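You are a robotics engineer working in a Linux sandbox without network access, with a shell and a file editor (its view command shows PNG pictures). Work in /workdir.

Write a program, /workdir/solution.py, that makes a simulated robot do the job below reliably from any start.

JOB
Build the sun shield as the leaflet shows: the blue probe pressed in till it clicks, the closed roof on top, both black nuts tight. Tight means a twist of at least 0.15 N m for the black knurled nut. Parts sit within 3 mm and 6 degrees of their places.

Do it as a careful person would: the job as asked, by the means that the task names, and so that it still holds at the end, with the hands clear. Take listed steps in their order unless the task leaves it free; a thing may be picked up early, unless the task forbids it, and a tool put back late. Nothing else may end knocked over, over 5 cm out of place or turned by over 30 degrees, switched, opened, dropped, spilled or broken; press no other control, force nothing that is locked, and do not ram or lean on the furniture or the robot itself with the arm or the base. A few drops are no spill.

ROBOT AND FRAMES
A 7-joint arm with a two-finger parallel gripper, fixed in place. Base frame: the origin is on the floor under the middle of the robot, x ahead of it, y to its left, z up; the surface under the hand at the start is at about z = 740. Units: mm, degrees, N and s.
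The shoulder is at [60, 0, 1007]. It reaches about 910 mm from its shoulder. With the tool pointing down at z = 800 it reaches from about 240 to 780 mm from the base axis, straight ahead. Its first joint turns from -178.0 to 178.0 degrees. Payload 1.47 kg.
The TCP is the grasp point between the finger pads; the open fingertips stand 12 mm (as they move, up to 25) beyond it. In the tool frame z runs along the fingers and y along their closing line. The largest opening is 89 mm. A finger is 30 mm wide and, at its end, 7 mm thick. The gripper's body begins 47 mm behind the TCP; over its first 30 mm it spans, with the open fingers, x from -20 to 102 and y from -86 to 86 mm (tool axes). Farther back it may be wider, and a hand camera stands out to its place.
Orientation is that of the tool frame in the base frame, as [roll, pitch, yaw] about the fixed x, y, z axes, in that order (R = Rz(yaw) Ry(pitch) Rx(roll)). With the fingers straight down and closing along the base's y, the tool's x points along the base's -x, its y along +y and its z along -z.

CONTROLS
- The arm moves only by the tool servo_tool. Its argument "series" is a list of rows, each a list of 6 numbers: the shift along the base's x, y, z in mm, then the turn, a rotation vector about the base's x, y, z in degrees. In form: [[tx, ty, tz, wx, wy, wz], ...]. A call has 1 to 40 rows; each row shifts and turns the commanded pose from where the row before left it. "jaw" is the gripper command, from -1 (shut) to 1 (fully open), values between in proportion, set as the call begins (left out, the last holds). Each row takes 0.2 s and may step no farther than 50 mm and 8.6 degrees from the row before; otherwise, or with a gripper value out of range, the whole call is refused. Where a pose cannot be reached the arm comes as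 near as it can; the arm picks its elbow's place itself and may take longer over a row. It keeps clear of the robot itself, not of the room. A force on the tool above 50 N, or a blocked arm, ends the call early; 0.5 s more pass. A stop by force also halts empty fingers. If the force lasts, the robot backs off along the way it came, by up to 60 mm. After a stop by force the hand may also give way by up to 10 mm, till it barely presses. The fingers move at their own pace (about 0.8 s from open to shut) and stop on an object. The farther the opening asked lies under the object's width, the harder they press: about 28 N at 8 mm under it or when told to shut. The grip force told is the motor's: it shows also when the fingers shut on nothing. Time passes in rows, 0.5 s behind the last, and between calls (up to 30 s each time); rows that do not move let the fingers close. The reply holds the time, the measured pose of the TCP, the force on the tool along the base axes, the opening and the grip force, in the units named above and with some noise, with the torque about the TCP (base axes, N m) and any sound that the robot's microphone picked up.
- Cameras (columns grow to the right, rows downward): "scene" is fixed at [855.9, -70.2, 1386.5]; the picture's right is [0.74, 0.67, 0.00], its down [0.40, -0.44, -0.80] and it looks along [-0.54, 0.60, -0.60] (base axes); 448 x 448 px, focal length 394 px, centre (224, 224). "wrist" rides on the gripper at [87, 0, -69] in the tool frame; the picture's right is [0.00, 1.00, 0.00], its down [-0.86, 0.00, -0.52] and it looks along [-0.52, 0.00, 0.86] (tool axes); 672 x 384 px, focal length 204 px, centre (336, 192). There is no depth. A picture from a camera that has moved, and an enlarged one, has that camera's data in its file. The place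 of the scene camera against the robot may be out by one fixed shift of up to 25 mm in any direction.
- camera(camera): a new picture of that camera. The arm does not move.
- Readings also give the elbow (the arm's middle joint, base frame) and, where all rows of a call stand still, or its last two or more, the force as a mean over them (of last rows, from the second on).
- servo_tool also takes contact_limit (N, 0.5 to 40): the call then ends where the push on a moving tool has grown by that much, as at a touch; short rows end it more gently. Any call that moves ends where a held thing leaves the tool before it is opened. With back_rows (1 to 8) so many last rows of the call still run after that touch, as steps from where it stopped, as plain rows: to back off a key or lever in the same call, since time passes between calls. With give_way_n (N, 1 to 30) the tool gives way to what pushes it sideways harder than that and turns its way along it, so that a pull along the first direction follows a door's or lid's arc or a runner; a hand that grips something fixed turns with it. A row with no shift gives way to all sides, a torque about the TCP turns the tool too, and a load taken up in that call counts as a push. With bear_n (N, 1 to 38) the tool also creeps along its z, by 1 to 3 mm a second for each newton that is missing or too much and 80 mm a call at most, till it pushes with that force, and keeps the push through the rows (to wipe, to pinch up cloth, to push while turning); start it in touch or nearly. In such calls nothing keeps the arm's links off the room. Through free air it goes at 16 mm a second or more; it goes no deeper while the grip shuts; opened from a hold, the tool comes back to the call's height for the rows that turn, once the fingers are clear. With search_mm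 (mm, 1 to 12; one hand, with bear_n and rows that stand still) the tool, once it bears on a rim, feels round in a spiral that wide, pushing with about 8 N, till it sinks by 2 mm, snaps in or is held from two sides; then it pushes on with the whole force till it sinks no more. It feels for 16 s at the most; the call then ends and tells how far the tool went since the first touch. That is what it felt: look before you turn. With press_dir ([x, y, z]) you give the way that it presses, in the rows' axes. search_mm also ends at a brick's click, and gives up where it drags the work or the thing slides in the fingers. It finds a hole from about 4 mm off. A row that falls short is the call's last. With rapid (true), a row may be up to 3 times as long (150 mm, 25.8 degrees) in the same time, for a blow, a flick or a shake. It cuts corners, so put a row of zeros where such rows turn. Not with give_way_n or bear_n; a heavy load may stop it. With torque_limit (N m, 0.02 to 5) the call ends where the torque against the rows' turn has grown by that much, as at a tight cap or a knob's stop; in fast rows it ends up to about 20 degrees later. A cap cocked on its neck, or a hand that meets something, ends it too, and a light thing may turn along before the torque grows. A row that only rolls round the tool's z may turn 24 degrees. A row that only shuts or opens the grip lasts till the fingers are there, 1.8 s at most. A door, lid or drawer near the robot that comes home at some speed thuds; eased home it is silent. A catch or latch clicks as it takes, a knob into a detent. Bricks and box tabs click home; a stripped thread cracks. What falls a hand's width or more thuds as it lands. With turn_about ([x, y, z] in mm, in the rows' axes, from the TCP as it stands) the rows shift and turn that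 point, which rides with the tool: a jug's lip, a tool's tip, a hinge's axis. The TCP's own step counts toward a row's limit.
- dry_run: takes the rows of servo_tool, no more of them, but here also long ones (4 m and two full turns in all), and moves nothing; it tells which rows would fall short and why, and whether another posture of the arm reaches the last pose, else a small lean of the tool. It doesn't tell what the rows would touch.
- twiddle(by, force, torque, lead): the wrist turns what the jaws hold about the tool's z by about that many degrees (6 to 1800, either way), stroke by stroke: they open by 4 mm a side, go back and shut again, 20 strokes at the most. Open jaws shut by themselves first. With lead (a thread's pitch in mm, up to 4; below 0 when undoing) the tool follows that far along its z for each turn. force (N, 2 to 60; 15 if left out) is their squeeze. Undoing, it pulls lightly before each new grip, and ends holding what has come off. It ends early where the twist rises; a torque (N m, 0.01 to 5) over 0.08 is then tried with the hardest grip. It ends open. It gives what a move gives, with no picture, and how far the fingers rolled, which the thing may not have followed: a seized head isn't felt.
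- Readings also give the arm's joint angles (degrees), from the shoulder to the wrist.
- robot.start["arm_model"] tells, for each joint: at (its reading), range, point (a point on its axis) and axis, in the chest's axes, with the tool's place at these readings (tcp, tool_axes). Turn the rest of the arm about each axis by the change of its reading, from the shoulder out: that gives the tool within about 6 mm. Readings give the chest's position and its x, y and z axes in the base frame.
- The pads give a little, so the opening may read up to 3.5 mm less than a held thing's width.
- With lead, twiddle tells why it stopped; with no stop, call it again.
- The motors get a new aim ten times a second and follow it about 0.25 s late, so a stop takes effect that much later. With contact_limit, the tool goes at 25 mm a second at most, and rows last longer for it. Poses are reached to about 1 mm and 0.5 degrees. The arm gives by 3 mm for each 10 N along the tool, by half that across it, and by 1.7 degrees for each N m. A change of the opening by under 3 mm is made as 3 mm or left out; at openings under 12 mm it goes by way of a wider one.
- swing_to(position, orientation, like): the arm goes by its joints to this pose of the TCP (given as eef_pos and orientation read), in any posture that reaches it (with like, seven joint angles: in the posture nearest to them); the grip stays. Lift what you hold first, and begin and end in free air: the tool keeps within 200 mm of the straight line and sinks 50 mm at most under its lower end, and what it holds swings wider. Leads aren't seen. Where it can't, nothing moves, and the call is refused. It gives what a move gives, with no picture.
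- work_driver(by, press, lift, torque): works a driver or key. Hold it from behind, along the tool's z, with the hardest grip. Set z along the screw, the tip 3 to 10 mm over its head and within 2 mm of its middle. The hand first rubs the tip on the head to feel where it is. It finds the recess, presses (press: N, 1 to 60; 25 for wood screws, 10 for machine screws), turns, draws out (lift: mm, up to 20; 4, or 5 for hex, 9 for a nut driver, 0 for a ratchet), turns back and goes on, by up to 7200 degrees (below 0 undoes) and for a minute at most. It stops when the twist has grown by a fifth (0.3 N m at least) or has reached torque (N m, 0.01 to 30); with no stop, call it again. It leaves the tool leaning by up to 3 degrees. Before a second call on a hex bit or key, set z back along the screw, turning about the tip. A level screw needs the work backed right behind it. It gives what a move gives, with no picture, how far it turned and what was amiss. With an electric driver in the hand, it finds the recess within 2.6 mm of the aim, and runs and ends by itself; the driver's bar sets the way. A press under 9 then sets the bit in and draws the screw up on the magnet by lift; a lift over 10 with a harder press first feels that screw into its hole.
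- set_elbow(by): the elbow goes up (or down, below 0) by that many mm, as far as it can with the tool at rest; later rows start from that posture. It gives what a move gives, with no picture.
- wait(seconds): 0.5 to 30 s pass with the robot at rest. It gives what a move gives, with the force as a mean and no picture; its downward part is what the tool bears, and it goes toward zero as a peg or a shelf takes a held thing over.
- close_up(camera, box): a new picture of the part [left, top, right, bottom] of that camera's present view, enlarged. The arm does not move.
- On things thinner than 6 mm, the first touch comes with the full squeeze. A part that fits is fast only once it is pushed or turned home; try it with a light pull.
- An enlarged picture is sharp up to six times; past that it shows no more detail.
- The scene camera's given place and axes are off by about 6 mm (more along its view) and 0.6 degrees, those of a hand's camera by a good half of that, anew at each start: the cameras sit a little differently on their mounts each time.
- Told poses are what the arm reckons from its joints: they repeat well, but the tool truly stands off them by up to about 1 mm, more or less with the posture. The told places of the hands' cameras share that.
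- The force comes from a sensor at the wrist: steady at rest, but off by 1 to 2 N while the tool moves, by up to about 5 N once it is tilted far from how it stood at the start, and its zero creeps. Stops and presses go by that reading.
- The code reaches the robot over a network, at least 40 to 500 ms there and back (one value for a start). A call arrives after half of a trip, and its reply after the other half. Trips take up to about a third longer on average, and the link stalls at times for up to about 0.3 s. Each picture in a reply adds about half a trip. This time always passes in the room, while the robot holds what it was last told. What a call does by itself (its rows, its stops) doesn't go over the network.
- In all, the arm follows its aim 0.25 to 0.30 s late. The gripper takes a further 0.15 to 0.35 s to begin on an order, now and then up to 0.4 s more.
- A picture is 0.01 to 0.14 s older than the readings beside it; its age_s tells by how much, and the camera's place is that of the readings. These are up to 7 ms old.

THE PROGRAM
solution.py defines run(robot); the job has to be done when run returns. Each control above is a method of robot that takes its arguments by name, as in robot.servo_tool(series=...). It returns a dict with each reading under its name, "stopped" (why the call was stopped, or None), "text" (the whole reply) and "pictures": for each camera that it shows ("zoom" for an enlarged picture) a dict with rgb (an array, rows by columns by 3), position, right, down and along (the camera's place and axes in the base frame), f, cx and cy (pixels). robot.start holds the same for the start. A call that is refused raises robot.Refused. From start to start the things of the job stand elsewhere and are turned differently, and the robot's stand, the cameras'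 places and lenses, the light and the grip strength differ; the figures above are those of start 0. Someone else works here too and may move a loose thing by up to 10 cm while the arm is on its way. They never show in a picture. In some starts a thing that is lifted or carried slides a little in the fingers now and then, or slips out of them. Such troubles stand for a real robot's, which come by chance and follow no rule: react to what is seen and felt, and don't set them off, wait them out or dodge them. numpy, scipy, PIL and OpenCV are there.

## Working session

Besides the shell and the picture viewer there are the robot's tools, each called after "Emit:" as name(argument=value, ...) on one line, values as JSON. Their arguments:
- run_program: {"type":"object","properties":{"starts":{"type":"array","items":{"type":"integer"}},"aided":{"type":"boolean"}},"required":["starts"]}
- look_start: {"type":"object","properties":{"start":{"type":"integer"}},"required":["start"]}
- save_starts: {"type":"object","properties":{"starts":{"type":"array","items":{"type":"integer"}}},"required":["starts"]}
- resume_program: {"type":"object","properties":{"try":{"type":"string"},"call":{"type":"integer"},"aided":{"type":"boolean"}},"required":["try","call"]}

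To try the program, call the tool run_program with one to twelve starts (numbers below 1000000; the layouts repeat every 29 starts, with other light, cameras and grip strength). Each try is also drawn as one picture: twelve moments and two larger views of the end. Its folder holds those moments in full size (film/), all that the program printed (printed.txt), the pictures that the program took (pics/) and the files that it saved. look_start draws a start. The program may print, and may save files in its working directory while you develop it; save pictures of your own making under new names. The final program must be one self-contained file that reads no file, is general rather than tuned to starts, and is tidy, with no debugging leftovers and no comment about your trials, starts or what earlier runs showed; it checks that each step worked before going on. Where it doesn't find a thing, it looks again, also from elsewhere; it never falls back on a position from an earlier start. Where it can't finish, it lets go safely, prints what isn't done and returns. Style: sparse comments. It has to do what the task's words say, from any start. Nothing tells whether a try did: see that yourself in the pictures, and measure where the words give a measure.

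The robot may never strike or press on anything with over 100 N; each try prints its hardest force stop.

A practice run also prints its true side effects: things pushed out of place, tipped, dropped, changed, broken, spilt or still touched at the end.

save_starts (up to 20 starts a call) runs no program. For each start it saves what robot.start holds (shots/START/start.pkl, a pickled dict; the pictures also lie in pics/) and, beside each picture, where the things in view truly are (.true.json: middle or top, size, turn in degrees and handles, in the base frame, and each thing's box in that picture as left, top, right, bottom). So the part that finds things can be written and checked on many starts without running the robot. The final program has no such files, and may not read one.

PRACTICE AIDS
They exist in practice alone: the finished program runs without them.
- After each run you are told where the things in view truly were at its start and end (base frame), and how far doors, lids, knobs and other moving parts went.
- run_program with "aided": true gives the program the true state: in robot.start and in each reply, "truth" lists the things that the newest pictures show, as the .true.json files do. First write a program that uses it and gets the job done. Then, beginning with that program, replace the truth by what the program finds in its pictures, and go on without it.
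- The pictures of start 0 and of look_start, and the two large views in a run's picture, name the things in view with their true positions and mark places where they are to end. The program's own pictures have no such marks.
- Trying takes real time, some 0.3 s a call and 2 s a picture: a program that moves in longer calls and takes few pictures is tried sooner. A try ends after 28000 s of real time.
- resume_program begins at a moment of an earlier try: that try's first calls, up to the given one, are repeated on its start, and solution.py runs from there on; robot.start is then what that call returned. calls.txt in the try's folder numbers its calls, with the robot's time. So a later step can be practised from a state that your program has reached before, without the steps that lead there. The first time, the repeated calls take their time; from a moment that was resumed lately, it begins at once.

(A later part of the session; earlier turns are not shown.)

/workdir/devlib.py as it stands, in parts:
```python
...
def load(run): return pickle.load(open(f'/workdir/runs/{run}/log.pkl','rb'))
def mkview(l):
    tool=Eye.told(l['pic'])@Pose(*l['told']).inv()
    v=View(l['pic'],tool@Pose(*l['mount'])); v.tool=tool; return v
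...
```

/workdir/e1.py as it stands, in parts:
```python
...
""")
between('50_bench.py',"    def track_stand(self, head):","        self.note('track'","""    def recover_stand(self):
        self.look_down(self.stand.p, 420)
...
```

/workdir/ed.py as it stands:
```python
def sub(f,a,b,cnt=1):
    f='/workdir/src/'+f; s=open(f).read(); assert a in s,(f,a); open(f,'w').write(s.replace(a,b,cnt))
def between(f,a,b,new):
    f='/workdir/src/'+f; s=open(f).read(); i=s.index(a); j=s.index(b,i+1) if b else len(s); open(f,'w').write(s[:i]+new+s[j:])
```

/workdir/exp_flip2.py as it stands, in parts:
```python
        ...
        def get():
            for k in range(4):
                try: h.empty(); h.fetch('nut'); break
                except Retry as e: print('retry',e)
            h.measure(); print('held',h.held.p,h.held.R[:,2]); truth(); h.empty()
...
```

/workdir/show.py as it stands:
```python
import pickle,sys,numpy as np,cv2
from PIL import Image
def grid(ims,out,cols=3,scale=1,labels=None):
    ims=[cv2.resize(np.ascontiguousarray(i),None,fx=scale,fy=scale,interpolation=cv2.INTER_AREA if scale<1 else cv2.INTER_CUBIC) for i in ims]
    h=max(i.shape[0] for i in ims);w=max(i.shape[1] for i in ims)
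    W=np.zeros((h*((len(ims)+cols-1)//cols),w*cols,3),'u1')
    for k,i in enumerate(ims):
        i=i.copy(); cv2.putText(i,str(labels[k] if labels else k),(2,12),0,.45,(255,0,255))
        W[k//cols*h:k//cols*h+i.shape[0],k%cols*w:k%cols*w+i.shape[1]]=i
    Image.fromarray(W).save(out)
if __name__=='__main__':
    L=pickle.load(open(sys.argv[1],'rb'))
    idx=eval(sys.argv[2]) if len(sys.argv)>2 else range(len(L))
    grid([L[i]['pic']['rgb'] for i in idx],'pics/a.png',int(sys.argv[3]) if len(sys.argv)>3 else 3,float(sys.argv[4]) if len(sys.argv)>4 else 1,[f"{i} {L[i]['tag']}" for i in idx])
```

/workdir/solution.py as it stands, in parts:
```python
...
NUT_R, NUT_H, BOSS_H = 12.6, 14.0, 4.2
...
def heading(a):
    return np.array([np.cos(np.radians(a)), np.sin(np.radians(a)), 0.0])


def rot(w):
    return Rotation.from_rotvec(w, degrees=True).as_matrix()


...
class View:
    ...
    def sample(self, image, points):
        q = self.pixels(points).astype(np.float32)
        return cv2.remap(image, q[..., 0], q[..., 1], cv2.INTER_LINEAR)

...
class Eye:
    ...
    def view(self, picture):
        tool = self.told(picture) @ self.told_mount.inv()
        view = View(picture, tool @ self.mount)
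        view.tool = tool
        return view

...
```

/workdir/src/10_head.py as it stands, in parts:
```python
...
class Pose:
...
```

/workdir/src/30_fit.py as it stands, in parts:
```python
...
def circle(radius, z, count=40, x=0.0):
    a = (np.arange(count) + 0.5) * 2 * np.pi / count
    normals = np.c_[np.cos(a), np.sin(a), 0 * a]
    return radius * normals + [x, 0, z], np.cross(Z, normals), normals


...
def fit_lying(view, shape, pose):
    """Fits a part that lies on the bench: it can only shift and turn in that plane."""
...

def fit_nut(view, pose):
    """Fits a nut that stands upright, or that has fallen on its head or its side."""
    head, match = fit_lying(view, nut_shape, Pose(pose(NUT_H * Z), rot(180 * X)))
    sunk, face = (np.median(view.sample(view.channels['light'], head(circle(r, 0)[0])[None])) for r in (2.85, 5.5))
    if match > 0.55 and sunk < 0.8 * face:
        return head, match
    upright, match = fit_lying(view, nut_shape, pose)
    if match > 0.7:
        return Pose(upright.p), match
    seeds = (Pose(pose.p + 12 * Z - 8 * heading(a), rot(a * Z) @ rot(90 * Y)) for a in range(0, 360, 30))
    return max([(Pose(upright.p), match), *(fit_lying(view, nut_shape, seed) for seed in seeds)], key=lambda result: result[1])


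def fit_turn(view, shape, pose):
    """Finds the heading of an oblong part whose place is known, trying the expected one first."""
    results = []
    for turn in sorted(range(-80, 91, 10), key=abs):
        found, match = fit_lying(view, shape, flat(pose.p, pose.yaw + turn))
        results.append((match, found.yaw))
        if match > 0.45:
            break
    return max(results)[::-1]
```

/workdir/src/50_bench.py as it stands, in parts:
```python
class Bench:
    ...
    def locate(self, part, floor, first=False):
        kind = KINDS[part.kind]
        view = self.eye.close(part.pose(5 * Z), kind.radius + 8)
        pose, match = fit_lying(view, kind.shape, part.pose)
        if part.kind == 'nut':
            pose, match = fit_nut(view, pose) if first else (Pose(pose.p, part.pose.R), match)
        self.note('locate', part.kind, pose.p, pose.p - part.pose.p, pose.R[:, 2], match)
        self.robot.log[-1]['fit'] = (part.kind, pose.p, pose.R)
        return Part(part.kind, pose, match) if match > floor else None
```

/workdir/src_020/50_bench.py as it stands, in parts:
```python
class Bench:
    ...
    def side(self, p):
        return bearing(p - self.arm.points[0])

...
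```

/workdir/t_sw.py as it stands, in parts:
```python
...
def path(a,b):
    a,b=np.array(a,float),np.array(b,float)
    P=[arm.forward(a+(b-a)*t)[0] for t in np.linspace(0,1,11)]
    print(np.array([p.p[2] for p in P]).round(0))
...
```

```bash
cd /workdir && cat src/60_hand.py
```

```text
class Hand:
    """Picks parts up, keeps track of how they sit in the fingers, and puts them down."""

    def __init__(self, bench):
        self.bench, self.arm, self.eye = bench, bench.arm, bench.eye
        self.note = bench.note
        self.part = self.grip = self.held = None
        self.failed = []

    def holding(self):
        return self.held is not None and self.arm.laden() and abs(self.arm.width - self.grip.width) < 4

    def fetch(self, kind):
        for _ in range(8):
            part, ground, upright = self.bench.search(kind)
            grip = upright and self.choose_grip(part, ground)
            if not grip:
                self.shove(part, ground)
                continue
            self.pick(part, grip)
            if grip.ready:
                return
            if grip.roll:
                self.roll_over()
            else:
                self.put_down()
        raise GiveUp(f'the {kind} could not be taken the right way')

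    def choose_grip(self, part, ground):
        bench, box, options = self.bench, KINDS[part.kind].box, []
        for grip in grips(part.kind, part.pose, max(bench.level, part.pose(fill(box))[:, 2].min())):
            points = grip.tool(hand_points(grip.width + SPARE))
            low = points[points[:, 2] < bench.level + 16]
            local = part.pose.inv()(low)
            low = low[np.linalg.norm(local - np.clip(local, *np.transpose(box)), np.inf, axis=1) > 5]
            crowding = min(ground.at(ground.clutter, low).sum(), 8)
            overhang = min(ground.at(ground.inland, grip.tool([[108, 0, -66]]))[0], 60)
            awkward = abs(wrap(grip.tool.yaw - self.arm.side(part.pose.p)))
            tried = sum(np.linalg.norm(grip.tool.p - t.p) < 8 and np.linalg.norm(rotvec(grip.tool.R @ t.R.T)) < 20
                        for t in self.failed)
            options.append((grip.cost + 12 * crowding + overhang / 10 + awkward / 45 + 25 * tried, grip))
        for cost, grip in sorted(options, key=lambda option: option[0]):
            if self.can_use(grip):
                self.note('grip', part.kind, grip.width, grip.ready, len(grip.roll), grip.cost, round(cost, 1), grip.tool.yaw)
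                return grip
        return None

    def can_use(self, grip):
        return all(self.bench.workable(tool, hand_points(grip.width + SPARE)) for tool in (grip.tool, *grip.roll))

    def shoves(self, part, ground):
        """Yields where the shut fingertips may start, the way to open bench, and whether they lie on top of the part."""
        bench, kind = self.bench, KINDS[part.kind]
        place, body = bench.point(part.pose.p), part.pose(fill(kind.box))
        room = {a: ground.at(ground.room, place + np.outer([1, 2], SHOVE * heading(a))).min() for a in range(0, 360, 15)}
        angles = [a for a in sorted(room, key=room.get, reverse=True)
                  if room[a] > min(10, max(room.values()) - 1) and bench.clearance(body + 25 * heading(a)) > -3]
        for a, (turn, tilt) in product(angles, [(0, 0), (0, 55), *product((90, -90, 180), (0, 22, 45))]):
            tool, way = pinch(place, bench.level + 3, a + turn, tilt, 0, 0), heading(a)
            tips = tool(hand_points(0))
            lead = (tips[tips[:, 2] < body[:, 2].max()] @ way).max()
            yield tool.shifted(((body @ way).min() - lead - 5) * way), way, False
        for way, tilt, head in product(map(heading, angles), (0, 22, 45), range(0, 360, 30)):
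            yield pinch(place + 0.4 * kind.radius * way, bench.level + 10, head, tilt, 0, 0), way, True

    def shove(self, part, ground):
        """Pushes or drags a part that cannot be gripped as it lies to a place where it can."""
        arm, bench, hand = self.arm, self.bench, hand_points(0)

        @lru_cache
        def helps(*way):
            return any(map(self.can_use, grips(part.kind, part.pose.shifted((SHOVE - 5) * np.array(way)), bench.level)))

        for start, way, on_top in self.shoves(part, ground):
            end = start.shifted(SHOVE * way)
            if bench.workable(start, hand) and bench.workable(end, hand) and helps(*way):
                self.note('shove', part.pose.p, start.p, start.yaw, start.R[:, 2], way, on_top)
                arm.jaws(0)
                bench.travel(start.shifted(HOVER * Z))
                if arm.feel(start, 3, 3):
                    arm.feel(end, 6, 3)
                elif on_top:
                    rows = [[0.0] * 6] * 4 + [[*(SHOVE / 24 * way).tolist(), 0, 0, 0]] * 24
                    arm.read(bench.robot.servo_tool(series=rows, bear_n=4, press_dir=[0, 0, -1]))
                    arm.aim = arm.tool
                return
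        raise Retry(f'the {part.kind} lies out of reach')

    def pick(self, part, grip):
        arm, bench = self.arm, self.bench
        arm.jaws(grip.width + SPARE)
        self.failed.append(grip.tool)
        held = grip.tool.inv() @ part.pose
        bench.travel(grip.tool.shifted(HOVER * Z))
        for height in (20, 0, None):
            seen = bench.locate(part, 0.35)
            if seen is None or np.linalg.norm(seen.pose.p - part.pose.p) > 8:
                self.failed.pop()
                raise Retry(f'the {part.kind} has moved')
            if seen.score > 0.75:
                part, grip = seen, grip._replace(tool=seen.pose @ held.inv())
            if height is not None and not arm.feel(grip.tool.shifted(height * Z), 5, 4) and arm.tool.p[2] > grip.tool.p[2] + 1.5:
                raise Retry('the fingers met something')
        # The fingers centre the part along their closing line.
        held.p[::2] = arm.tool.inv()(part.pose.p)[::2]
        self.part, self.grip, self.held = part, grip, held
        arm.jaws(0)
        if not self.holding():
            self.release()
            raise Retry(f'the fingers missed the {part.kind}')
        arm.move(arm.aim.shifted(LOW_H * Z), 8)
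        if not self.holding():
            raise Retry(f'the {part.kind} stayed on the bench')
        self.failed.pop()

    def measure(self):
        """Sees how the part sits in the fingers now."""
        name = self.part.kind
        if not self.holding():
            raise Retry(f'the {name} slipped out')
        view = self.eye.close((self.arm.tool @ self.held)(5 * Z), KINDS[name].radius + 6)
        shape = held_probe_shape if name == 'probe' else KINDS[name].shape
        slack = [5, 0.5, 4, 0.5, 8, 0.3 if name in ('nut', 'probe') else 1]

        def moved(x):
            return Pose(self.held.p + x[:3], rot(x[3:]) @ self.held.R)

        def fitted(drop, tip, reaches):
            seed = np.array([0, 0, drop, 0, tip, 0])
            x, match = adjust(lambda x: [(view, view.cam, view.tool @ moved(seed + x), shape)], slack, reaches)
            return match * (np.abs(seed + x)[0] < 12), seed + x

        match, x = fitted(0, 0, (3, 1.5, 0.7))
        other = max((fitted(*slide, (5, 2.5, 1.2, 0.7)) for slide in SLIDES), key=lambda result: result[0])
        self.note('held', self.held.p, x, match, other[1], other[0])
        if other[0] > match + 0.05:
            match, x = other
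        if match < (0.4 if name == 'nut' else 0.55):
            raise Retry(f'the {name} sits badly in the fingers')
        if name == 'probe':
            # Seen nearly end on, its distance is too vague to trust a small change.
            ray = unit(self.held.p - self.eye.mount.p)
            x[:3] -= np.clip(x[:3] @ ray, -1.5, 1.5) * ray
        self.held = moved(x)
        self.bench.robot.log[-1]['fit'] = (name, (view.tool @ self.held).p, (view.tool @ self.held).R)
        return view

    def load(self):
        return np.vstack([hand_points(self.grip.width), self.held(fill(KINDS[self.part.kind].box))])

    def low(self, tool):
        """A tool pose at the height where the hand and the part just pass over things that lie on the bench."""
        return tool.shifted((self.bench.level + LOW_H - tool(self.load())[:, 2].min()) * Z)

    def clear(self, poses, margin):
        load = self.load()
        return all(self.bench.clearance(pose(load)) > margin for pose in poses)

    def can_skim(self, goal):
        way = self.arm.way(goal)
        return self.clear(way[:1], 5) and self.clear(way[1:], 12) and all(map(self.bench.easy, way[1::2]))

    def stages(self, goal):
        """Yields where the part may rise beside the stand, how high it has to, and a measure of the risk."""
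        bench, radius = self.bench, KINDS[self.part.kind].radius
        here, there = (self.arm.aim @ self.held).p, (goal @ self.held).p
        sides = [bearing(here - bench.stand.p) + turn for turn in (0, 35, -35)] + [goal.yaw + 180]
        places = [bench.stand.p + (BASE_R + radius + gap) * heading(side) for side in sides for gap in (12, 40, 70)]
        for place in [here, *places]:
            stage = self.low(goal.shifted(place - there))
            room = radius if place is here else bench.ground.at(bench.ground.room, place[None])[0]
            for height in goal.p[2] + np.arange(0, 130, 10):
                top, end = (Pose(np.r_[pose.p[:2], height], goal.R) for pose in (stage, goal))
                # The part may have slid down in the fingers.
                if self.clear((pose.shifted(-drop * Z) for pose in between(top, end) for drop in (22, 0)), 4):
                    span, detour = np.linalg.norm(top.p - end.p), np.linalg.norm((place - here)[:2])
                    yield stage, top, end, 2 * height + span + detour / 4 + 4 * max(radius - room, 0)
                    break

    def carry(self, goal):
        """Takes the part to a pose over the stand. It stays low where it can, so that it cannot fall far."""
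        arm, bench = self.arm, self.bench
        for stage, top, end, risk in sorted(self.stages(goal), key=lambda route: route[-1]):
            if self.clear(between(stage, top), 10) and bench.easy(top) and self.can_skim(stage):
                self.note('route', bench.stand.inv()((arm.aim @ self.held).p), bench.stand.inv()((stage @ self.held).p), bench.stand.inv()((end @ self.held).p), risk)
                between_rods = (end @ self.held).p[2] < bench.level + ROD_H
                if (arm.glide(stage, 8) and arm.go(top, 25) and (arm.feel(end, 6) if between_rods else arm.go(end, 20))
                        and arm.feel(goal, 6)):
                    return
                break
        self.note('high route')
        bench.travel(goal)

    def release(self):
        if self.held is not None or self.arm.laden():
            self.held = None
            self.arm.jaws(max(self.arm.width, self.grip.width if self.grip else 0) + SPARE)

    def free_places(self):
        """Yields tool poses that put the held part on bare bench, where it can be taken for assembly."""
        bench, ground, part = self.bench, self.bench.ground, self.part
        hand = hand_points(self.grip.width + SPARE)
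        radius = np.linalg.norm((ground.points - self.arm.points[0])[..., :2], axis=2)
        nearness = 2 - np.linalg.norm(ground.points - part.pose.p, axis=2) / 1000
        free = (ground.room > KINDS[part.kind].radius + 22) & (radius > 380) & (radius < 670)
        for _, place, _ in ground.peaks(nearness * free, 0, 30):
            for turn in (0, 45, -45, 90, -90, 135, -135, 180):
                carry = flat(place * [1, 1, 0], turn) @ Pose(part.pose.p * [-1, -1, 0])
                onward = (g for g in grips(part.kind, carry @ part.pose, bench.level) if g.ready or g.roll)
                if bench.workable(carry @ self.grip.tool, hand) and any(map(self.can_use, onward)):
                    yield carry @ self.grip.tool
                    break

    def touch_down(self, tool):
        """Lowers the held part until it meets something; tells how high the fingertips then are."""
        corners = [[x, 0, tip_reach(self.grip.width)] for x in (15, -15)]
        self.arm.feel(tool.shifted((self.bench.level - tool(corners)[:, 2].min()) * Z), 4, 3)
        return self.arm.tool(corners)[:, 2].min() - self.bench.level

    def put_down(self):
        for tool in [*islice(self.free_places(), 4), self.grip.tool]:
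            low = self.low(tool)
            if not (self.arm.tool.p[2] < low.p[2] + 10 and self.can_skim(low) and self.arm.glide(low, 8)):
                self.bench.travel(tool.shifted(HOVER * Z))
            height = self.touch_down(tool)
            self.note('put down', tool.p, height)
            if height < 16:
                self.release()
                return self.bench.rise()
        raise GiveUp(f'there is no room to put the {self.part.kind} down')

    def roll_over(self):
        for tool in self.grip.roll:
            self.arm.move(tool.shifted(LOW_H * Z), 8)
        self.set_down_here()
        self.bench.rise()

    def set_down_here(self):
        if self.holding():
            self.touch_down(self.arm.aim)
        self.release()

    def empty(self):
        if self.holding():
            self.put_down()
        self.release()
```

```bash
cd /workdir && cat src/70_job.py; cat dev.py exp.py
```

```text
class Assembly:
    """The steps of the leaflet. Each first looks whether it is done, so that it can be repeated."""

    def __init__(self, robot):
        self.robot = robot
        self.bench = Bench(robot)
        self.hand = Hand(self.bench)
        self.arm, self.eye = self.bench.arm, self.bench.eye
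        self.note = self.bench.note

    def facing_out(self, yaw):
        """Of a heading and its opposite, the one that points farther away from the robot."""
        return min((yaw, yaw + 180), key=lambda head: abs(wrap(head - self.arm.side(self.bench.stand.p))))

    def along_rods(self):
        return self.facing_out(self.bench.stand.yaw)

    def across_rods(self):
        return self.facing_out(self.bench.stand.yaw + 90)

    def upright(self, place, head):
        """A seat at `place` for the held round part, rolled so that the hand points towards `head`."""
        R = attitude(head) @ self.hand.held.R
        swing = np.cross(R[:, 2], Z)
        angle = np.degrees(np.arctan2(np.linalg.norm(swing), R[2, 2]))
        return Pose(place, rot(angle * unit(swing + 1e-12)) @ R)

    def height(self):
        """The held part's height over the bench."""
        return (self.arm.tool @ self.hand.held).p[2] - self.bench.level

    def over(self, seat, height, dx=0, dy=0, turn=0):
        """The tool pose that holds the part at a height over its seat."""
        place = self.bench.point(seat.p + self.bench.stand.R @ [dx, dy, 0], height)
        return Pose(place, rot(turn * Z) @ seat.R) @ self.hand.held.inv()

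    def enter(self, seat, mouth, force, depth):
        """Feels for the held part's way into its seat, which it meets at height `mouth`."""
        arm, hand = self.arm, self.hand
        arm.tare()
        for offset in np.array(SEARCH, float):
            for _ in range(3):
                hand.measure()
                arm.settle(self.over(seat, mouth + 2.5, *offset))
                arm.press(force, depth + 3.5)
                self.note('enter', offset, self.bench.stand.inv()((arm.tool @ hand.held).p), arm.force - arm.idle)
                if not hand.holding():
                    raise Retry(f'the {hand.part.kind} slipped out')
                if self.height() < mouth - depth:
                    return
                side = (arm.force - arm.idle) @ self.bench.stand.R * [1, 1, 0]
                arm.move(self.over(seat, mouth + 3, *offset))
                if np.linalg.norm(side) < 1.5:
                    break
                offset = offset + 0.8 * unit(side)
        raise Retry(f'the {hand.part.kind} did not find its way in')

    def sink(self, height, limit):
        self.arm.lower(self.arm.tool.p[2] + height - self.height(), limit)
        self.note('sink', self.bench.stand.inv()((self.arm.tool @ self.hand.held).p), self.arm.force - self.arm.idle)

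    def probe_gap(self):
        """How far the probe in the socket stands above its home, or None if the socket is empty."""
        bench, head = self.bench, self.across_rods()
        bench.track_stand(head)
        self.arm.jaws(89)
        bench.travel(self.eye.facing(bench.stand(PROBE_HOME * Z), attitude(head, 5), 260, 38))
        view = self.eye.close(bench.stand(55 * Z), 48)
        socket = fit_lying(view, stand_shape, bench.stand)[0].shifted(SOCKET_H * Z)

        def fitted(gap):
            probe = Pose((PROBE_HOME - SOCKET_H + gap) * Z)
            x, match = adjust(lambda x: [(view, view.cam, socket.nudged(x) @ probe, probe_shape)],
                              [0.3, 0.05, 3, 3, 5, 0.1], (5, 2.5, 1.2, 0.7))
            self.note('probe gap', gap, bench.stand.inv()(socket.p), x, match)
            self.robot.log[-1]['fit'] = ('probe', (socket.nudged(x) @ probe).p, (socket.nudged(x) @ probe).R)
            return match, gap + x[2]

        match, gap = max(fitted(gap) for gap in (0, 4, 8))
        return gap if match > 0.5 else None

    def plug_in(self):
        arm, bench, hand = self.arm, self.bench, self.hand
        bench.track_stand(self.across_rods())
        hand.fetch('probe')
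        head, mouth = self.across_rods(), SOCKET_H + PLUG_END
        hand.carry(self.over(self.upright(bench.stand.p, head), mouth + 12))
        # Seeing the socket in the same picture as the probe cancels the arm's error in this posture.
        stand, match = fit_lying(hand.measure(), stand_shape, bench.stand)
        self.note('socket', bench.stand.inv()(stand.p), match)
        if match < 0.3:
            raise Retry('the stand has moved')
        self.enter(self.upright(stand.p - 0.3 * heading(head), head), mouth, 9, 2.5)
        arm.press(PUSH, 12)
        self.note('pressed', stand.inv()((arm.tool @ hand.held).p), arm.clicks)
        hand.release()
        arm.move(arm.aim.shifted(-20 * heading(head) + 10 * Z), 10)

    def press_probe(self, gap):
        """Takes the standing probe by its cap, with the fingertips over its shoulder, and pushes."""
        arm, bench = self.arm, self.bench
        shoulder = bench.stand((PROBE_HOME + gap + 13) * Z)
        arm.jaws(24)
        bench.travel(pinch(shoulder, shoulder[2], self.along_rods(), 0, 12, 0))
        arm.tare()
        arm.jaws(0)
        arm.press(PUSH, gap + 6)
        self.note('pressed', bench.stand.inv()(arm.tool([0,0,24.9])), arm.clicks)
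        arm.jaws(24)

    def insert_probe(self, again):
        gap = self.probe_gap() if again else None
        if gap is None:
            self.arm.clicks = 0
            self.plug_in()
            gap = self.probe_gap()
        if gap is not None and (gap > 2 or not self.arm.clicks):
            self.press_probe(gap)
            gap = self.probe_gap()
        if gap is None or gap > 2:
            raise Retry('the probe is not home')
        self.bench.plugged = True

    def shell_on(self, kind):
        """Whether the next shell lies in its place."""
        bench = self.bench
        view, shape = bench.view_stand(self.along_rods()), KINDS[kind].shape
        seat = bench.shell_seat(bench.stacked)
        pose, match = fit(view, shape, flat(seat.p, fit_turn(view, shape, seat)[0]), [2, 2, 4, 1, 1, 2])
        self.note('seated?', kind, seat.inv()(pose.p), rotvec(pose.R @ seat.R.T), match)
        self.robot.log[-1]['fit'] = (kind, pose.p, pose.R)
        return match > 0.5 and np.abs(pose.p - seat.p).max() < 3 and pose.R[2, 2] > 0.997

    def stack(self, kind, again):
        bench, hand = self.bench, self.hand
        if not (again and self.shell_on(kind)):
            head = self.along_rods()
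            bench.track_stand(head)
            hand.fetch(kind)
            seat = bench.shell_seat(bench.stacked)
            if (seat @ hand.held.inv()).R[:, 0] @ heading(head) < 0:
                seat = flat(seat.p, seat.yaw + 180)
            hand.carry(self.over(seat, ROD_H + 19))
            bench.check_stand()
            self.enter(seat, ROD_H, 4, 2.5)
            self.sink(seat.p[2] - bench.level - 3, 5)
            if self.height() > seat.p[2] - bench.level + 8:
                raise Retry(f'the {kind} does not go down')
            hand.release()
            if not self.shell_on(kind):
                raise Retry(f'the {kind} is not in its place')
        bench.stacked += 1

    def nut_on(self, x):
        """The pose of the nut on the rod at x, or None if the rod is bare."""
        bench = self.bench
        bench.track_stand(self.across_rods())
        seat = Pose(bench.stand([x, 0, ROOF_TOP]))
        bench.travel(self.eye.facing(seat(8 * Z), attitude(self.across_rods()), 190, 35))
        return self.see_nut(seat, (2, 11))

    def see_nut(self, guess, lifts=(0,)):
        view = self.eye.close(guess(10 * Z), 24)
        pose, match = max((fit(view, nut_shape, guess.shifted(lift * Z), [0.7, 0.7, 3, 0.5, 0.5, 0.1]) for lift in lifts),
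                          key=lambda result: result[1])
        self.note('nut', self.bench.stand.inv()(pose.p), rotvec(pose.R), match)
        self.robot.log[-1]['fit'] = ('nut', pose.p, pose.R)
        return Pose(pose.p) if match > 0.5 else None

    def set_nut(self, x):
        bench, hand = self.bench, self.hand
        head = self.across_rods()
        bench.track_stand(head)
        hand.fetch('nut')
        seat = self.upright(bench.stand([x, 0, ROD_H]) - 0.4 * heading(head), head)
        hand.carry(self.over(seat, ROD_H + 19))
        bench.check_stand()
        self.enter(seat, ROD_H, 4, 4.5)
        self.sink(ROOF_TOP, 4)
        hand.measure()
        if self.height() > ROD_H - 3.5 or np.linalg.norm(((self.arm.tool @ hand.held).p - seat.p)[:2]) > 4:
            raise Retry('the nut does not go on')
        hand.release()

    def tighten(self, grip):
        """Turns until the nut withstands the full twist. Bearing down keeps the loose stand from turning along."""
        arm, turned = self.arm, 0
        for _ in range(5):
            # The knurl has eight flats, which grip best.
            arm.settle(Pose(grip.p, rot(-(turned % 45) * Z) @ grip.R))
            arm.tare()
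            zero = arm.reply['wrist_torque'][2]
            arm.jaws(0)
            if not arm.laden():
                raise Retry('the fingers missed the nut')
            twist = arm.hold_still(bear_n=BEAR)['wrist_torque'][2] - zero
            start, side = arm.tool, (arm.force - arm.idle)[:2]
            rows = [[*(0.15 * side).tolist(), 0, 0, 0, 0]] + [[0, 0, 0, 0, 0, -3]] * 20
            reply = arm.read(self.robot.servo_tool(series=rows, bear_n=BEAR, torque_limit=max(TIGHT - twist, 0.15)))
            stroke = wrap(start.yaw - arm.tool.yaw)
            self.note('stroke', stroke, twist, arm.tool.p - grip.p, reply['stopped'])
            arm.jaws(24 + SPARE)
            arm.go(arm.aim.shifted(4 * Z))
            arm.aim = arm.tool
            if 'torque grew' in reply['text'] and stroke < 8:
                return True
            turned += stroke - 2
        return False

    def screw(self, nut):
        arm, bench = self.arm, self.bench
        head = self.across_rods()
        arm.jaws(24 + SPARE)
        bench.travel(pinch(nut.p, nut.p[2] + 5, head, 0, 24, 0))
        bites = False
        for _ in range(16):
            nut = self.see_nut(nut)
            if nut is None:
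                raise Retry('the nut is out of sight')
            grip = pinch(nut.p, nut.p[2] + 4, head, 0, 24, 0)
            if bites and self.tighten(grip):
                return
            arm.settle(grip)
            bites = 'rose to the torque' in arm.read(self.robot.twiddle(by=360, torque=BITE, lead=PITCH))['text']
            arm.aim = arm.tool
            arm.glide(Pose(arm.aim.p, grip.R))
            nut = nut.shifted(-PITCH * Z)
        raise Retry('the nut does not get tight')

    def fasten(self, x, again):
        nut = self.nut_on(x) if again else None
        if nut is None:
            self.set_nut(x)
            nut = self.nut_on(x)
        if nut is None:
            raise Retry('the nut is not on its rod')
        self.screw(nut)
        nut = self.nut_on(x)
        if nut is None or nut.p[2] > self.bench.level + ROOF_TOP + 2:
            raise Retry('the nut is not down on the roof')

    def steps(self):
        return [('finding the stand', lambda again: self.bench.find_stand()),
                ('the probe', self.insert_probe),
                ('the first ring', partial(self.stack, 'ring')),
                ('the second ring', partial(self.stack, 'ring')),
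                ('the third ring', partial(self.stack, 'ring')),
                ('the roof', partial(self.stack, 'roof')),
                ('the first nut', partial(self.fasten, ROD_X)),
                ('the second nut', partial(self.fasten, -ROD_X))]

    def attempt(self, name, step):
        for count in range(ATTEMPTS):
            try:
                self.hand.empty()
                return step(count > 0)
            except (Retry, ValueError, self.robot.Refused) as trouble:
                print(f'Trouble with {name}: {trouble}.')
        raise GiveUp('too many attempts failed')

    def withdraw(self):
        for action in (self.hand.empty, self.hand.set_down_here, self.bench.rise):
            with suppress(Retry, GiveUp, self.robot.Refused):
                action()


def run(robot):
    job = Assembly(robot)
    steps = job.steps()
    try:
        while steps:
            job.attempt(*steps[0])
            del steps[0]
        print('The sun shield is built.')
    except GiveUp as reason:
        print(f'Stopped, as {reason}. Not done: {", ".join(name for name, _ in steps)}.')
    finally:
        job.withdraw()


# ---- development harness ----
import pickle
np.set_printoptions(precision=2,suppress=True,linewidth=200)
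SKIP=('t','eef_pos','orientation','ft_force','wrist_torque','grip_width','finger_force','joint angles','elbow','chest position','chest axes',"joints allow a turn about the tool's z of",'mean force')
class Spy:
    def __init__(s,robot):
        s._r=robot; s.start=robot.start; s.Refused=robot.Refused; s.log=[]; s.state=robot.start; s.n=0; s.out=open('trace.txt','w'); s.truth=robot.start.get('truth'); s.job=None
    def __getattr__(s,name):
        def call(**kw):
            import sys
            r=getattr(s._r,name)(**kw); s.n+=1
            fr=sys._getframe(1); st=[]
            while fr and len(st)<4: st.append(fr.f_code.co_name); fr=fr.f_back
            if r.get('truth') is not None: s.truth=r['truth']
            if 'eef_pos' in r:
                s.state=r; extra=[l for l in r['text'].split('\n') if l.split(':')[0] not in SKIP]
                o={k:(np.round(v,2).tolist() if not isinstance(v,(str,bool)) else v) for k,v in kw.items() if k not in('series','position','orientation','like')}
                print(s.n,r['t'],name[:5],'<'.join(st[:3]),o or '',r['eef_pos'],r['orientation'],'F',r.get('mean force',r['ft_force']),r['wrist_torque'],'w',r['grip_width'],r['finger_force'],np.round(r['joint angles']).astype(int),extra or '',file=s.out,flush=True)
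            for k,p in r['pictures'].items():
                m=s.job.eye.mount if s.job else None
                s.log.append(dict(n=s.n,tag='%d %s'%(s.n,st[2] if st[1] in('close','wide') else st[1]),pic=p,state={k:v for k,v in s.state.items() if k!='pictures'},truth=r.get('truth'),mount=m and (m.p,m.R),told=m and (s.job.eye.told_mount.p,s.job.eye.told_mount.R)))
                print(s.n,'   pic',len(s.log)-1,'<'.join(st[:3]),file=s.out,flush=True)
            return r
        return call
    def save(s): pickle.dump(s.log,open('log.pkl','wb'))
final_run=run
def run(robot):
    spy=Spy(robot); init=Assembly.__init__
    def hook(self,r): init(self,r); spy.job=self
    Assembly.__init__=hook
    try: final_run(spy)
    finally:
        Assembly.__init__=init; spy.save()
```

```bash
cd /workdir && cat t_nuts2.py; cat devlib.py; cat ed.py; ls; ls -d runs/* tries/* 2>/dev/null | tail -20
```

```text
from devlib import *
import os,collections
def spot(view,centre,radius):
    top = TopMap(view, centre + 9 * Z, radius, 1.0)
    score = top.band(DARK, 3, 11) - top.band(DARK, 16, 21) - 2 * top.band(BLUE, 0, 21)
    score[top.band(WOOD, 16, 24) < 0.35] = 0
    for _, p, s in top.peaks(score, 0.45, 20): yield p,s
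C=collections.defaultdict(list)
for run in sys.argv[1:]:
    run=os.path.basename(run); L=load(run)
    for i,l in enumerate(L):
        if 'candidates' in l['tag'] and l['truth']:
            st=[t for t in l['truth'] if 'shield stand' in t['name']]
            if not st: continue
            st=np.r_[st[0]['centre'][:2],740]; v=mkview(l); g=Ground(v,st,420)
            for _,p,s in spot_nuts(v,st,420):
                p=p.p+9*Z
                if np.linalg.norm((p-st)[:2])<50 or np.hypot(p[0]-60,p[1])>880 or g.at(g.inland,p[None])[0]>28: continue
                t=min(l['truth'],key=lambda t:np.linalg.norm(np.array(t['centre'][:2])-p[:2])); d=np.linalg.norm(np.array(t['centre'][:2])-p[:2])
                C[t['name']+(' far' if d>15 else '')+(' side' if 'nut' in t['name'] and t['tilt']==90 else '')].append(round(float(s),2))
for k,v in C.items(): print(k,len(v),sorted(v)[:8],sorted(v)[-8:])
import pickle,json,glob,sys
exec(''.join(open(f).read() for f in sorted(glob.glob('/workdir/src/[1-8]*.py'))))
from show import grid
np.set_printoptions(precision=2,suppress=True,linewidth=200)
def load(run): return pickle.load(open(f'/workdir/runs/{run}/log.pkl','rb'))
def mkview(l):
    tool=Eye.told(l['pic'])@Pose(*l['told']).inv()
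    v=View(l['pic'],tool@Pose(*l['mount'])); v.tool=tool; return v
def overlay(v,pose,shape,im=None,col=(255,0,0),up=1):
    if im is None: im=cv2.resize(v.rgb.astype('u1'),None,fx=up,fy=up,interpolation=cv2.INTER_CUBIC)
    for e in shape(pose.inv()(v.cam.p)):
        if len(e.points):
            for q in (v.pixels(pose(e.points))+.5)*up-.5: cv2.circle(im,(int(q[0]*16),int(q[1]*16)),16,col,-1,cv2.LINE_AA,4)
    return im
def sub(f,a,b,cnt=1):
    f='/workdir/src/'+f; s=open(f).read(); assert a in s,(f,a); open(f,'w').write(s.replace(a,b,cnt))
def between(f,a,b,new):
    f='/workdir/src/'+f; s=open(f).read(); i=s.index(a); j=s.index(b,i+1) if b else len(s); open(f,'w').write(s[:i]+new+s[j:])
arm.py
dev.py
devlib.py
e1.py
e2.py
e3.py
ed.py
exp.py
exp_drag.py
exp_drop.py
exp_enter.py
exp_flip.py
exp_flip2.py
exp_press.py
exp_rec.py
exp_swing.py
exp_tq.py
g.py
ident.py
kin.py
lib0.py
lib1.py
mk.sh
mont.py
o.py
ov.py
part_hist.py
pics
runs
shots
show.py
solution.py
src
src_020
src_021
src_027
src_032
src_034
stand_hist.py
start0
t_cmp.py
t_cover.py
t_cover2.py
t_cover3.py
t_h.py
t_hand.py
t_held.py
t_heldstat.py
t_ident.py
t_ik.py
t_meas.py
t_nuts.py
t_nuts2.py
t_prof.py
t_reach.py
t_reg.py
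t_rel.py
t_spot.py
t_sw.py
t_why.py
vis.py
x.pkl
runs/034_start174
runs/034_start175
runs/034_start176
runs/034_start177
runs/034_start178
runs/034_start179
runs/034_start180
runs/035_start150
runs/035_start154
runs/036_start150
runs/036_start153
runs/036_start154
runs/036_start156
runs/036_start175
runs/037_start149
runs/037_start150
runs/037_start154
runs/037_start175
runs/037_start179
runs/037_start183
```

```bash
cd /workdir && cat > t_side.py <<'E'
from devlib import *
import os
for run in sys.argv[1:]:
    run=os.path.basename(run); L=load(run)
    for i,l in enumerate(L):
        if 'locate' in l['tag'] and 'fit' in l and l['fit'][0]=='nut' and l['truth']:
            p=l['fit'][1]
            nuts=[t for t in l['truth'] if 'nut' in t['name']]
            if not nuts: continue
            t=min(nuts,key=lambda t:np.linalg.norm(np.array(t['centre'][:2])-p[:2]))
            if abs(t.get('tilt',0)-90)>10 or np.linalg.norm(np.array(t['centre'][:2])-p[:2])>30: continue
            v=mkview(l)
            if v.cam.p[2]<1000: continue
            c=np.r_[t['centre'][:2],740.]
            # the spot guess
            W=mkview(L[i+1]) if 'search' in L[i+1]['tag'] else None
            out=[]
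            for g in (c, c+[4,0,0], c+[0,4,0], c-[4,0,0], c-[0,4,0]):
                up,m=fit_lying(v,nut_shape,Pose(g))
                a=fit_nut(v,up)[1]
                b=fit_nut(v,Pose(g))[1]
                out.append((round(float(np.linalg.norm(up.p-c)),1),round(a,2),round(b,2)))
            print(run,i,l['tag'],t['centre'],[tuple(map(float,o)) for o in out])
E
python3 t_side.py runs/036_* runs/037_*
```

```text
036_start150 18 47 locate [523.0, 288.0, 752.0] [(3.2, 0.91, 0.91), (6.1, 0.45, 0.91), (6.2, 0.91, 0.91), (4.5, 0.91, 0.91), (4.4, 0.43, 0.91)]
036_start150 30 92 locate [516.0, 290.0, 752.0] [(2.8, 0.88, 0.88), (7.5, 0.43, 0.88), (6.1, 0.35, 0.88), (3.8, 0.88, 0.88), (3.1, 0.88, 0.88)]
036_start154 18 47 locate [492.0, 392.0, 752.0] [(3.1, 0.91, 0.91), (7.4, 0.44, 0.91), (4.8, 0.91, 0.91), (4.8, 0.91, 0.91), (5.8, 0.44, 0.91)]
036_start154 30 92 locate [487.0, 394.0, 752.0] [(0.6, 0.92, 0.92), (5.2, 0.45, 0.92), (5.2, 0.45, 0.92), (6.4, 0.45, 0.92), (5.1, 0.92, 0.92)]
036_start175 18 47 locate [438.0, 294.0, 752.0] [(0.9, 0.92, 0.92), (5.7, 0.92, 0.92), (4.8, 0.92, 0.92), (5.0, 0.92, 0.92), (5.4, 0.92, 0.92)]
036_start175 30 92 locate [433.0, 297.0, 752.0] [(4.8, 0.9, 0.9), (5.4, 0.58, 0.9), (6.1, 0.44, 0.9), (5.0, 0.9, 0.9), (5.0, 0.9, 0.9)]
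037_start150 18 47 locate [523.0, 289.0, 752.0] [(5.4, 0.9, 0.9), (6.9, 0.9, 0.91), (5.5, 0.9, 0.9), (7.4, 0.44, 0.9), (4.9, 0.45, 0.9)]
037_start150 24 69 locate [333.0, 450.0, 752.0] [(0.7, 0.9, 0.9), (7.0, 0.44, 0.9), (5.8, 0.9, 0.9), (5.1, 0.9, 0.9), (6.6, 0.48, 0.9)]
037_start150 30 88 locate [369.0, 510.0, 752.0] [(3.5, 0.91, 0.91), (6.0, 0.49, 0.91), (2.9, 0.93, 0.93), (6.1, 0.92, 0.91), (1.1, 0.91, 0.91)]
037_start175 18 47 locate [438.0, 292.0, 752.0] [(4.3, 0.91, 0.91), (4.3, 0.91, 0.91), (4.3, 0.91, 0.91), (4.3, 0.91, 0.91), (6.1, 0.47, 0.91)]
037_start175 24 70 locate [310.0, 315.0, 752.0] [(1.6, 0.92, 0.92), (4.8, 0.92, 0.92), (5.0, 0.43, 0.92), (5.8, 0.73, 0.92), (4.8, 0.92, 0.92)]
037_start175 30 90 locate [405.0, 287.0, 752.0] [(2.4, 0.91, 0.91), (4.9, 0.91, 0.91), (1.9, 0.91, 0.91), (5.5, 0.91, 0.91), (3.7, 0.91, 0.91)]
037_start179 18 47 locate [524.0, 290.0, 752.0] [(2.7, 0.93, 0.93), (1.9, 0.93, 0.93), (4.9, 0.93, 0.93), (1.6, 0.93, 0.93), (5.6, 0.44, 0.93)]
037_start179 24 69 locate [452.0, 286.0, 752.0] [(4.1, 0.92, 0.92), (0.9, 0.92, 0.92), (5.4, 0.43, 0.92), (2.7, 0.92, 0.92), (4.6, 0.92, 0.92)]
037_start183 18 47 locate [491.0, 393.0, 752.0] [(5.3, 0.88, 0.88), (5.8, 0.88, 0.88), (5.4, 0.88, 0.88), (2.3, 0.88, 0.88), (5.0, 0.88, 0.88)]
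037_start183 24 71 locate [376.0, 385.0, 752.0] [(3.8, 0.87, 0.87), (7.3, 0.42, 0.87), (5.2, 0.49, 0.87), (3.4, 0.87, 0.87), (4.0, 0.87, 0.87)]
037_start183 30 96 locate [431.0, 372.0, 752.0] [(3.3, 0.88, 0.88), (5.1, 0.88, 0.88), (6.8, 0.48, 0.88), (5.5, 0.88, 0.88), (7.0, 0.43, 0.88)]
037_start183 37 107 locate [431.0, 372.0, 752.0] [(5.2, 0.46, 0.88), (5.2, 0.88, 0.88), (7.4, 0.51, 0.88), (4.9, 0.88, 0.88), (4.9, 0.88, 0.88)]
037_start183 41 113 locate [431.0, 372.0, 752.0] [(3.8, 0.88, 0.88), (5.4, 0.38, 0.88), (7.6, 0.46, 0.88), (4.9, 0.88, 0.88), (3.7, 0.88, 0.88)]
```

```bash
cd /workdir && python3 - <<'E'
from ed import *
between('30_fit.py','def fit_nut(view, pose):','def fit_turn','''def fit_nut(view, guess):
    """Fits a nut that stands upright, or that has fallen on its head or its side."""
    pose = fit_lying(view, nut_shape, guess)[0]
    head, match = fit_lying(view, nut_shape, Pose(pose(NUT_H * Z), rot(180 * X)))
    sunk, face = (np.median(view.sample(view.channels['light'], head(circle(r, 0)[0])[None])) for r in (2.85, 5.5))
    if match > 0.55 and sunk < 0.8 * face:
        return head, match
    pose, match = fit_lying(view, nut_shape, pose)
    upright = Pose(pose.p), match
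    if match > 0.7:
        return upright
    seeds = (Pose(guess.p + 12 * Z - 8 * heading(a), rot(a * Z) @ rot(90 * Y)) for a in range(0, 360, 30))
    return max([upright, *(fit_lying(view, nut_shape, seed) for seed in seeds)], key=lambda result: result[1])


''')
sub('50_bench.py','''        pose, match = fit_lying(view, kind.shape, part.pose)
        if part.kind == 'nut':
            pose, match = fit_nut(view, pose) if first else (Pose(pose.p, part.pose.R), match)
''','''        if part.kind != 'nut':
            pose, match = fit_lying(view, kind.shape, part.pose)
        elif first:
            pose, match = fit_nut(view, part.pose)
        else:
            pose, match = fit_lying(view, kind.shape, part.pose)
            pose = Pose(pose.p, part.pose.R)
''')
E
sh mk.sh && tail -12 solution.py && cp -r src src_038
```

```text
                print(s.n,'   pic',len(s.log)-1,'<'.join(st[:3]),file=s.out,flush=True)
            return r
        return call
    def save(s): pickle.dump(s.log,open('log.pkl','wb'))
final_run=run
def run(robot):
    spy=Spy(robot); init=Assembly.__init__
    def hook(self,r): init(self,r); spy.job=self
    Assembly.__init__=hook
    try: final_run(spy)
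    finally:
        Assembly.__init__=init; spy.save()
```

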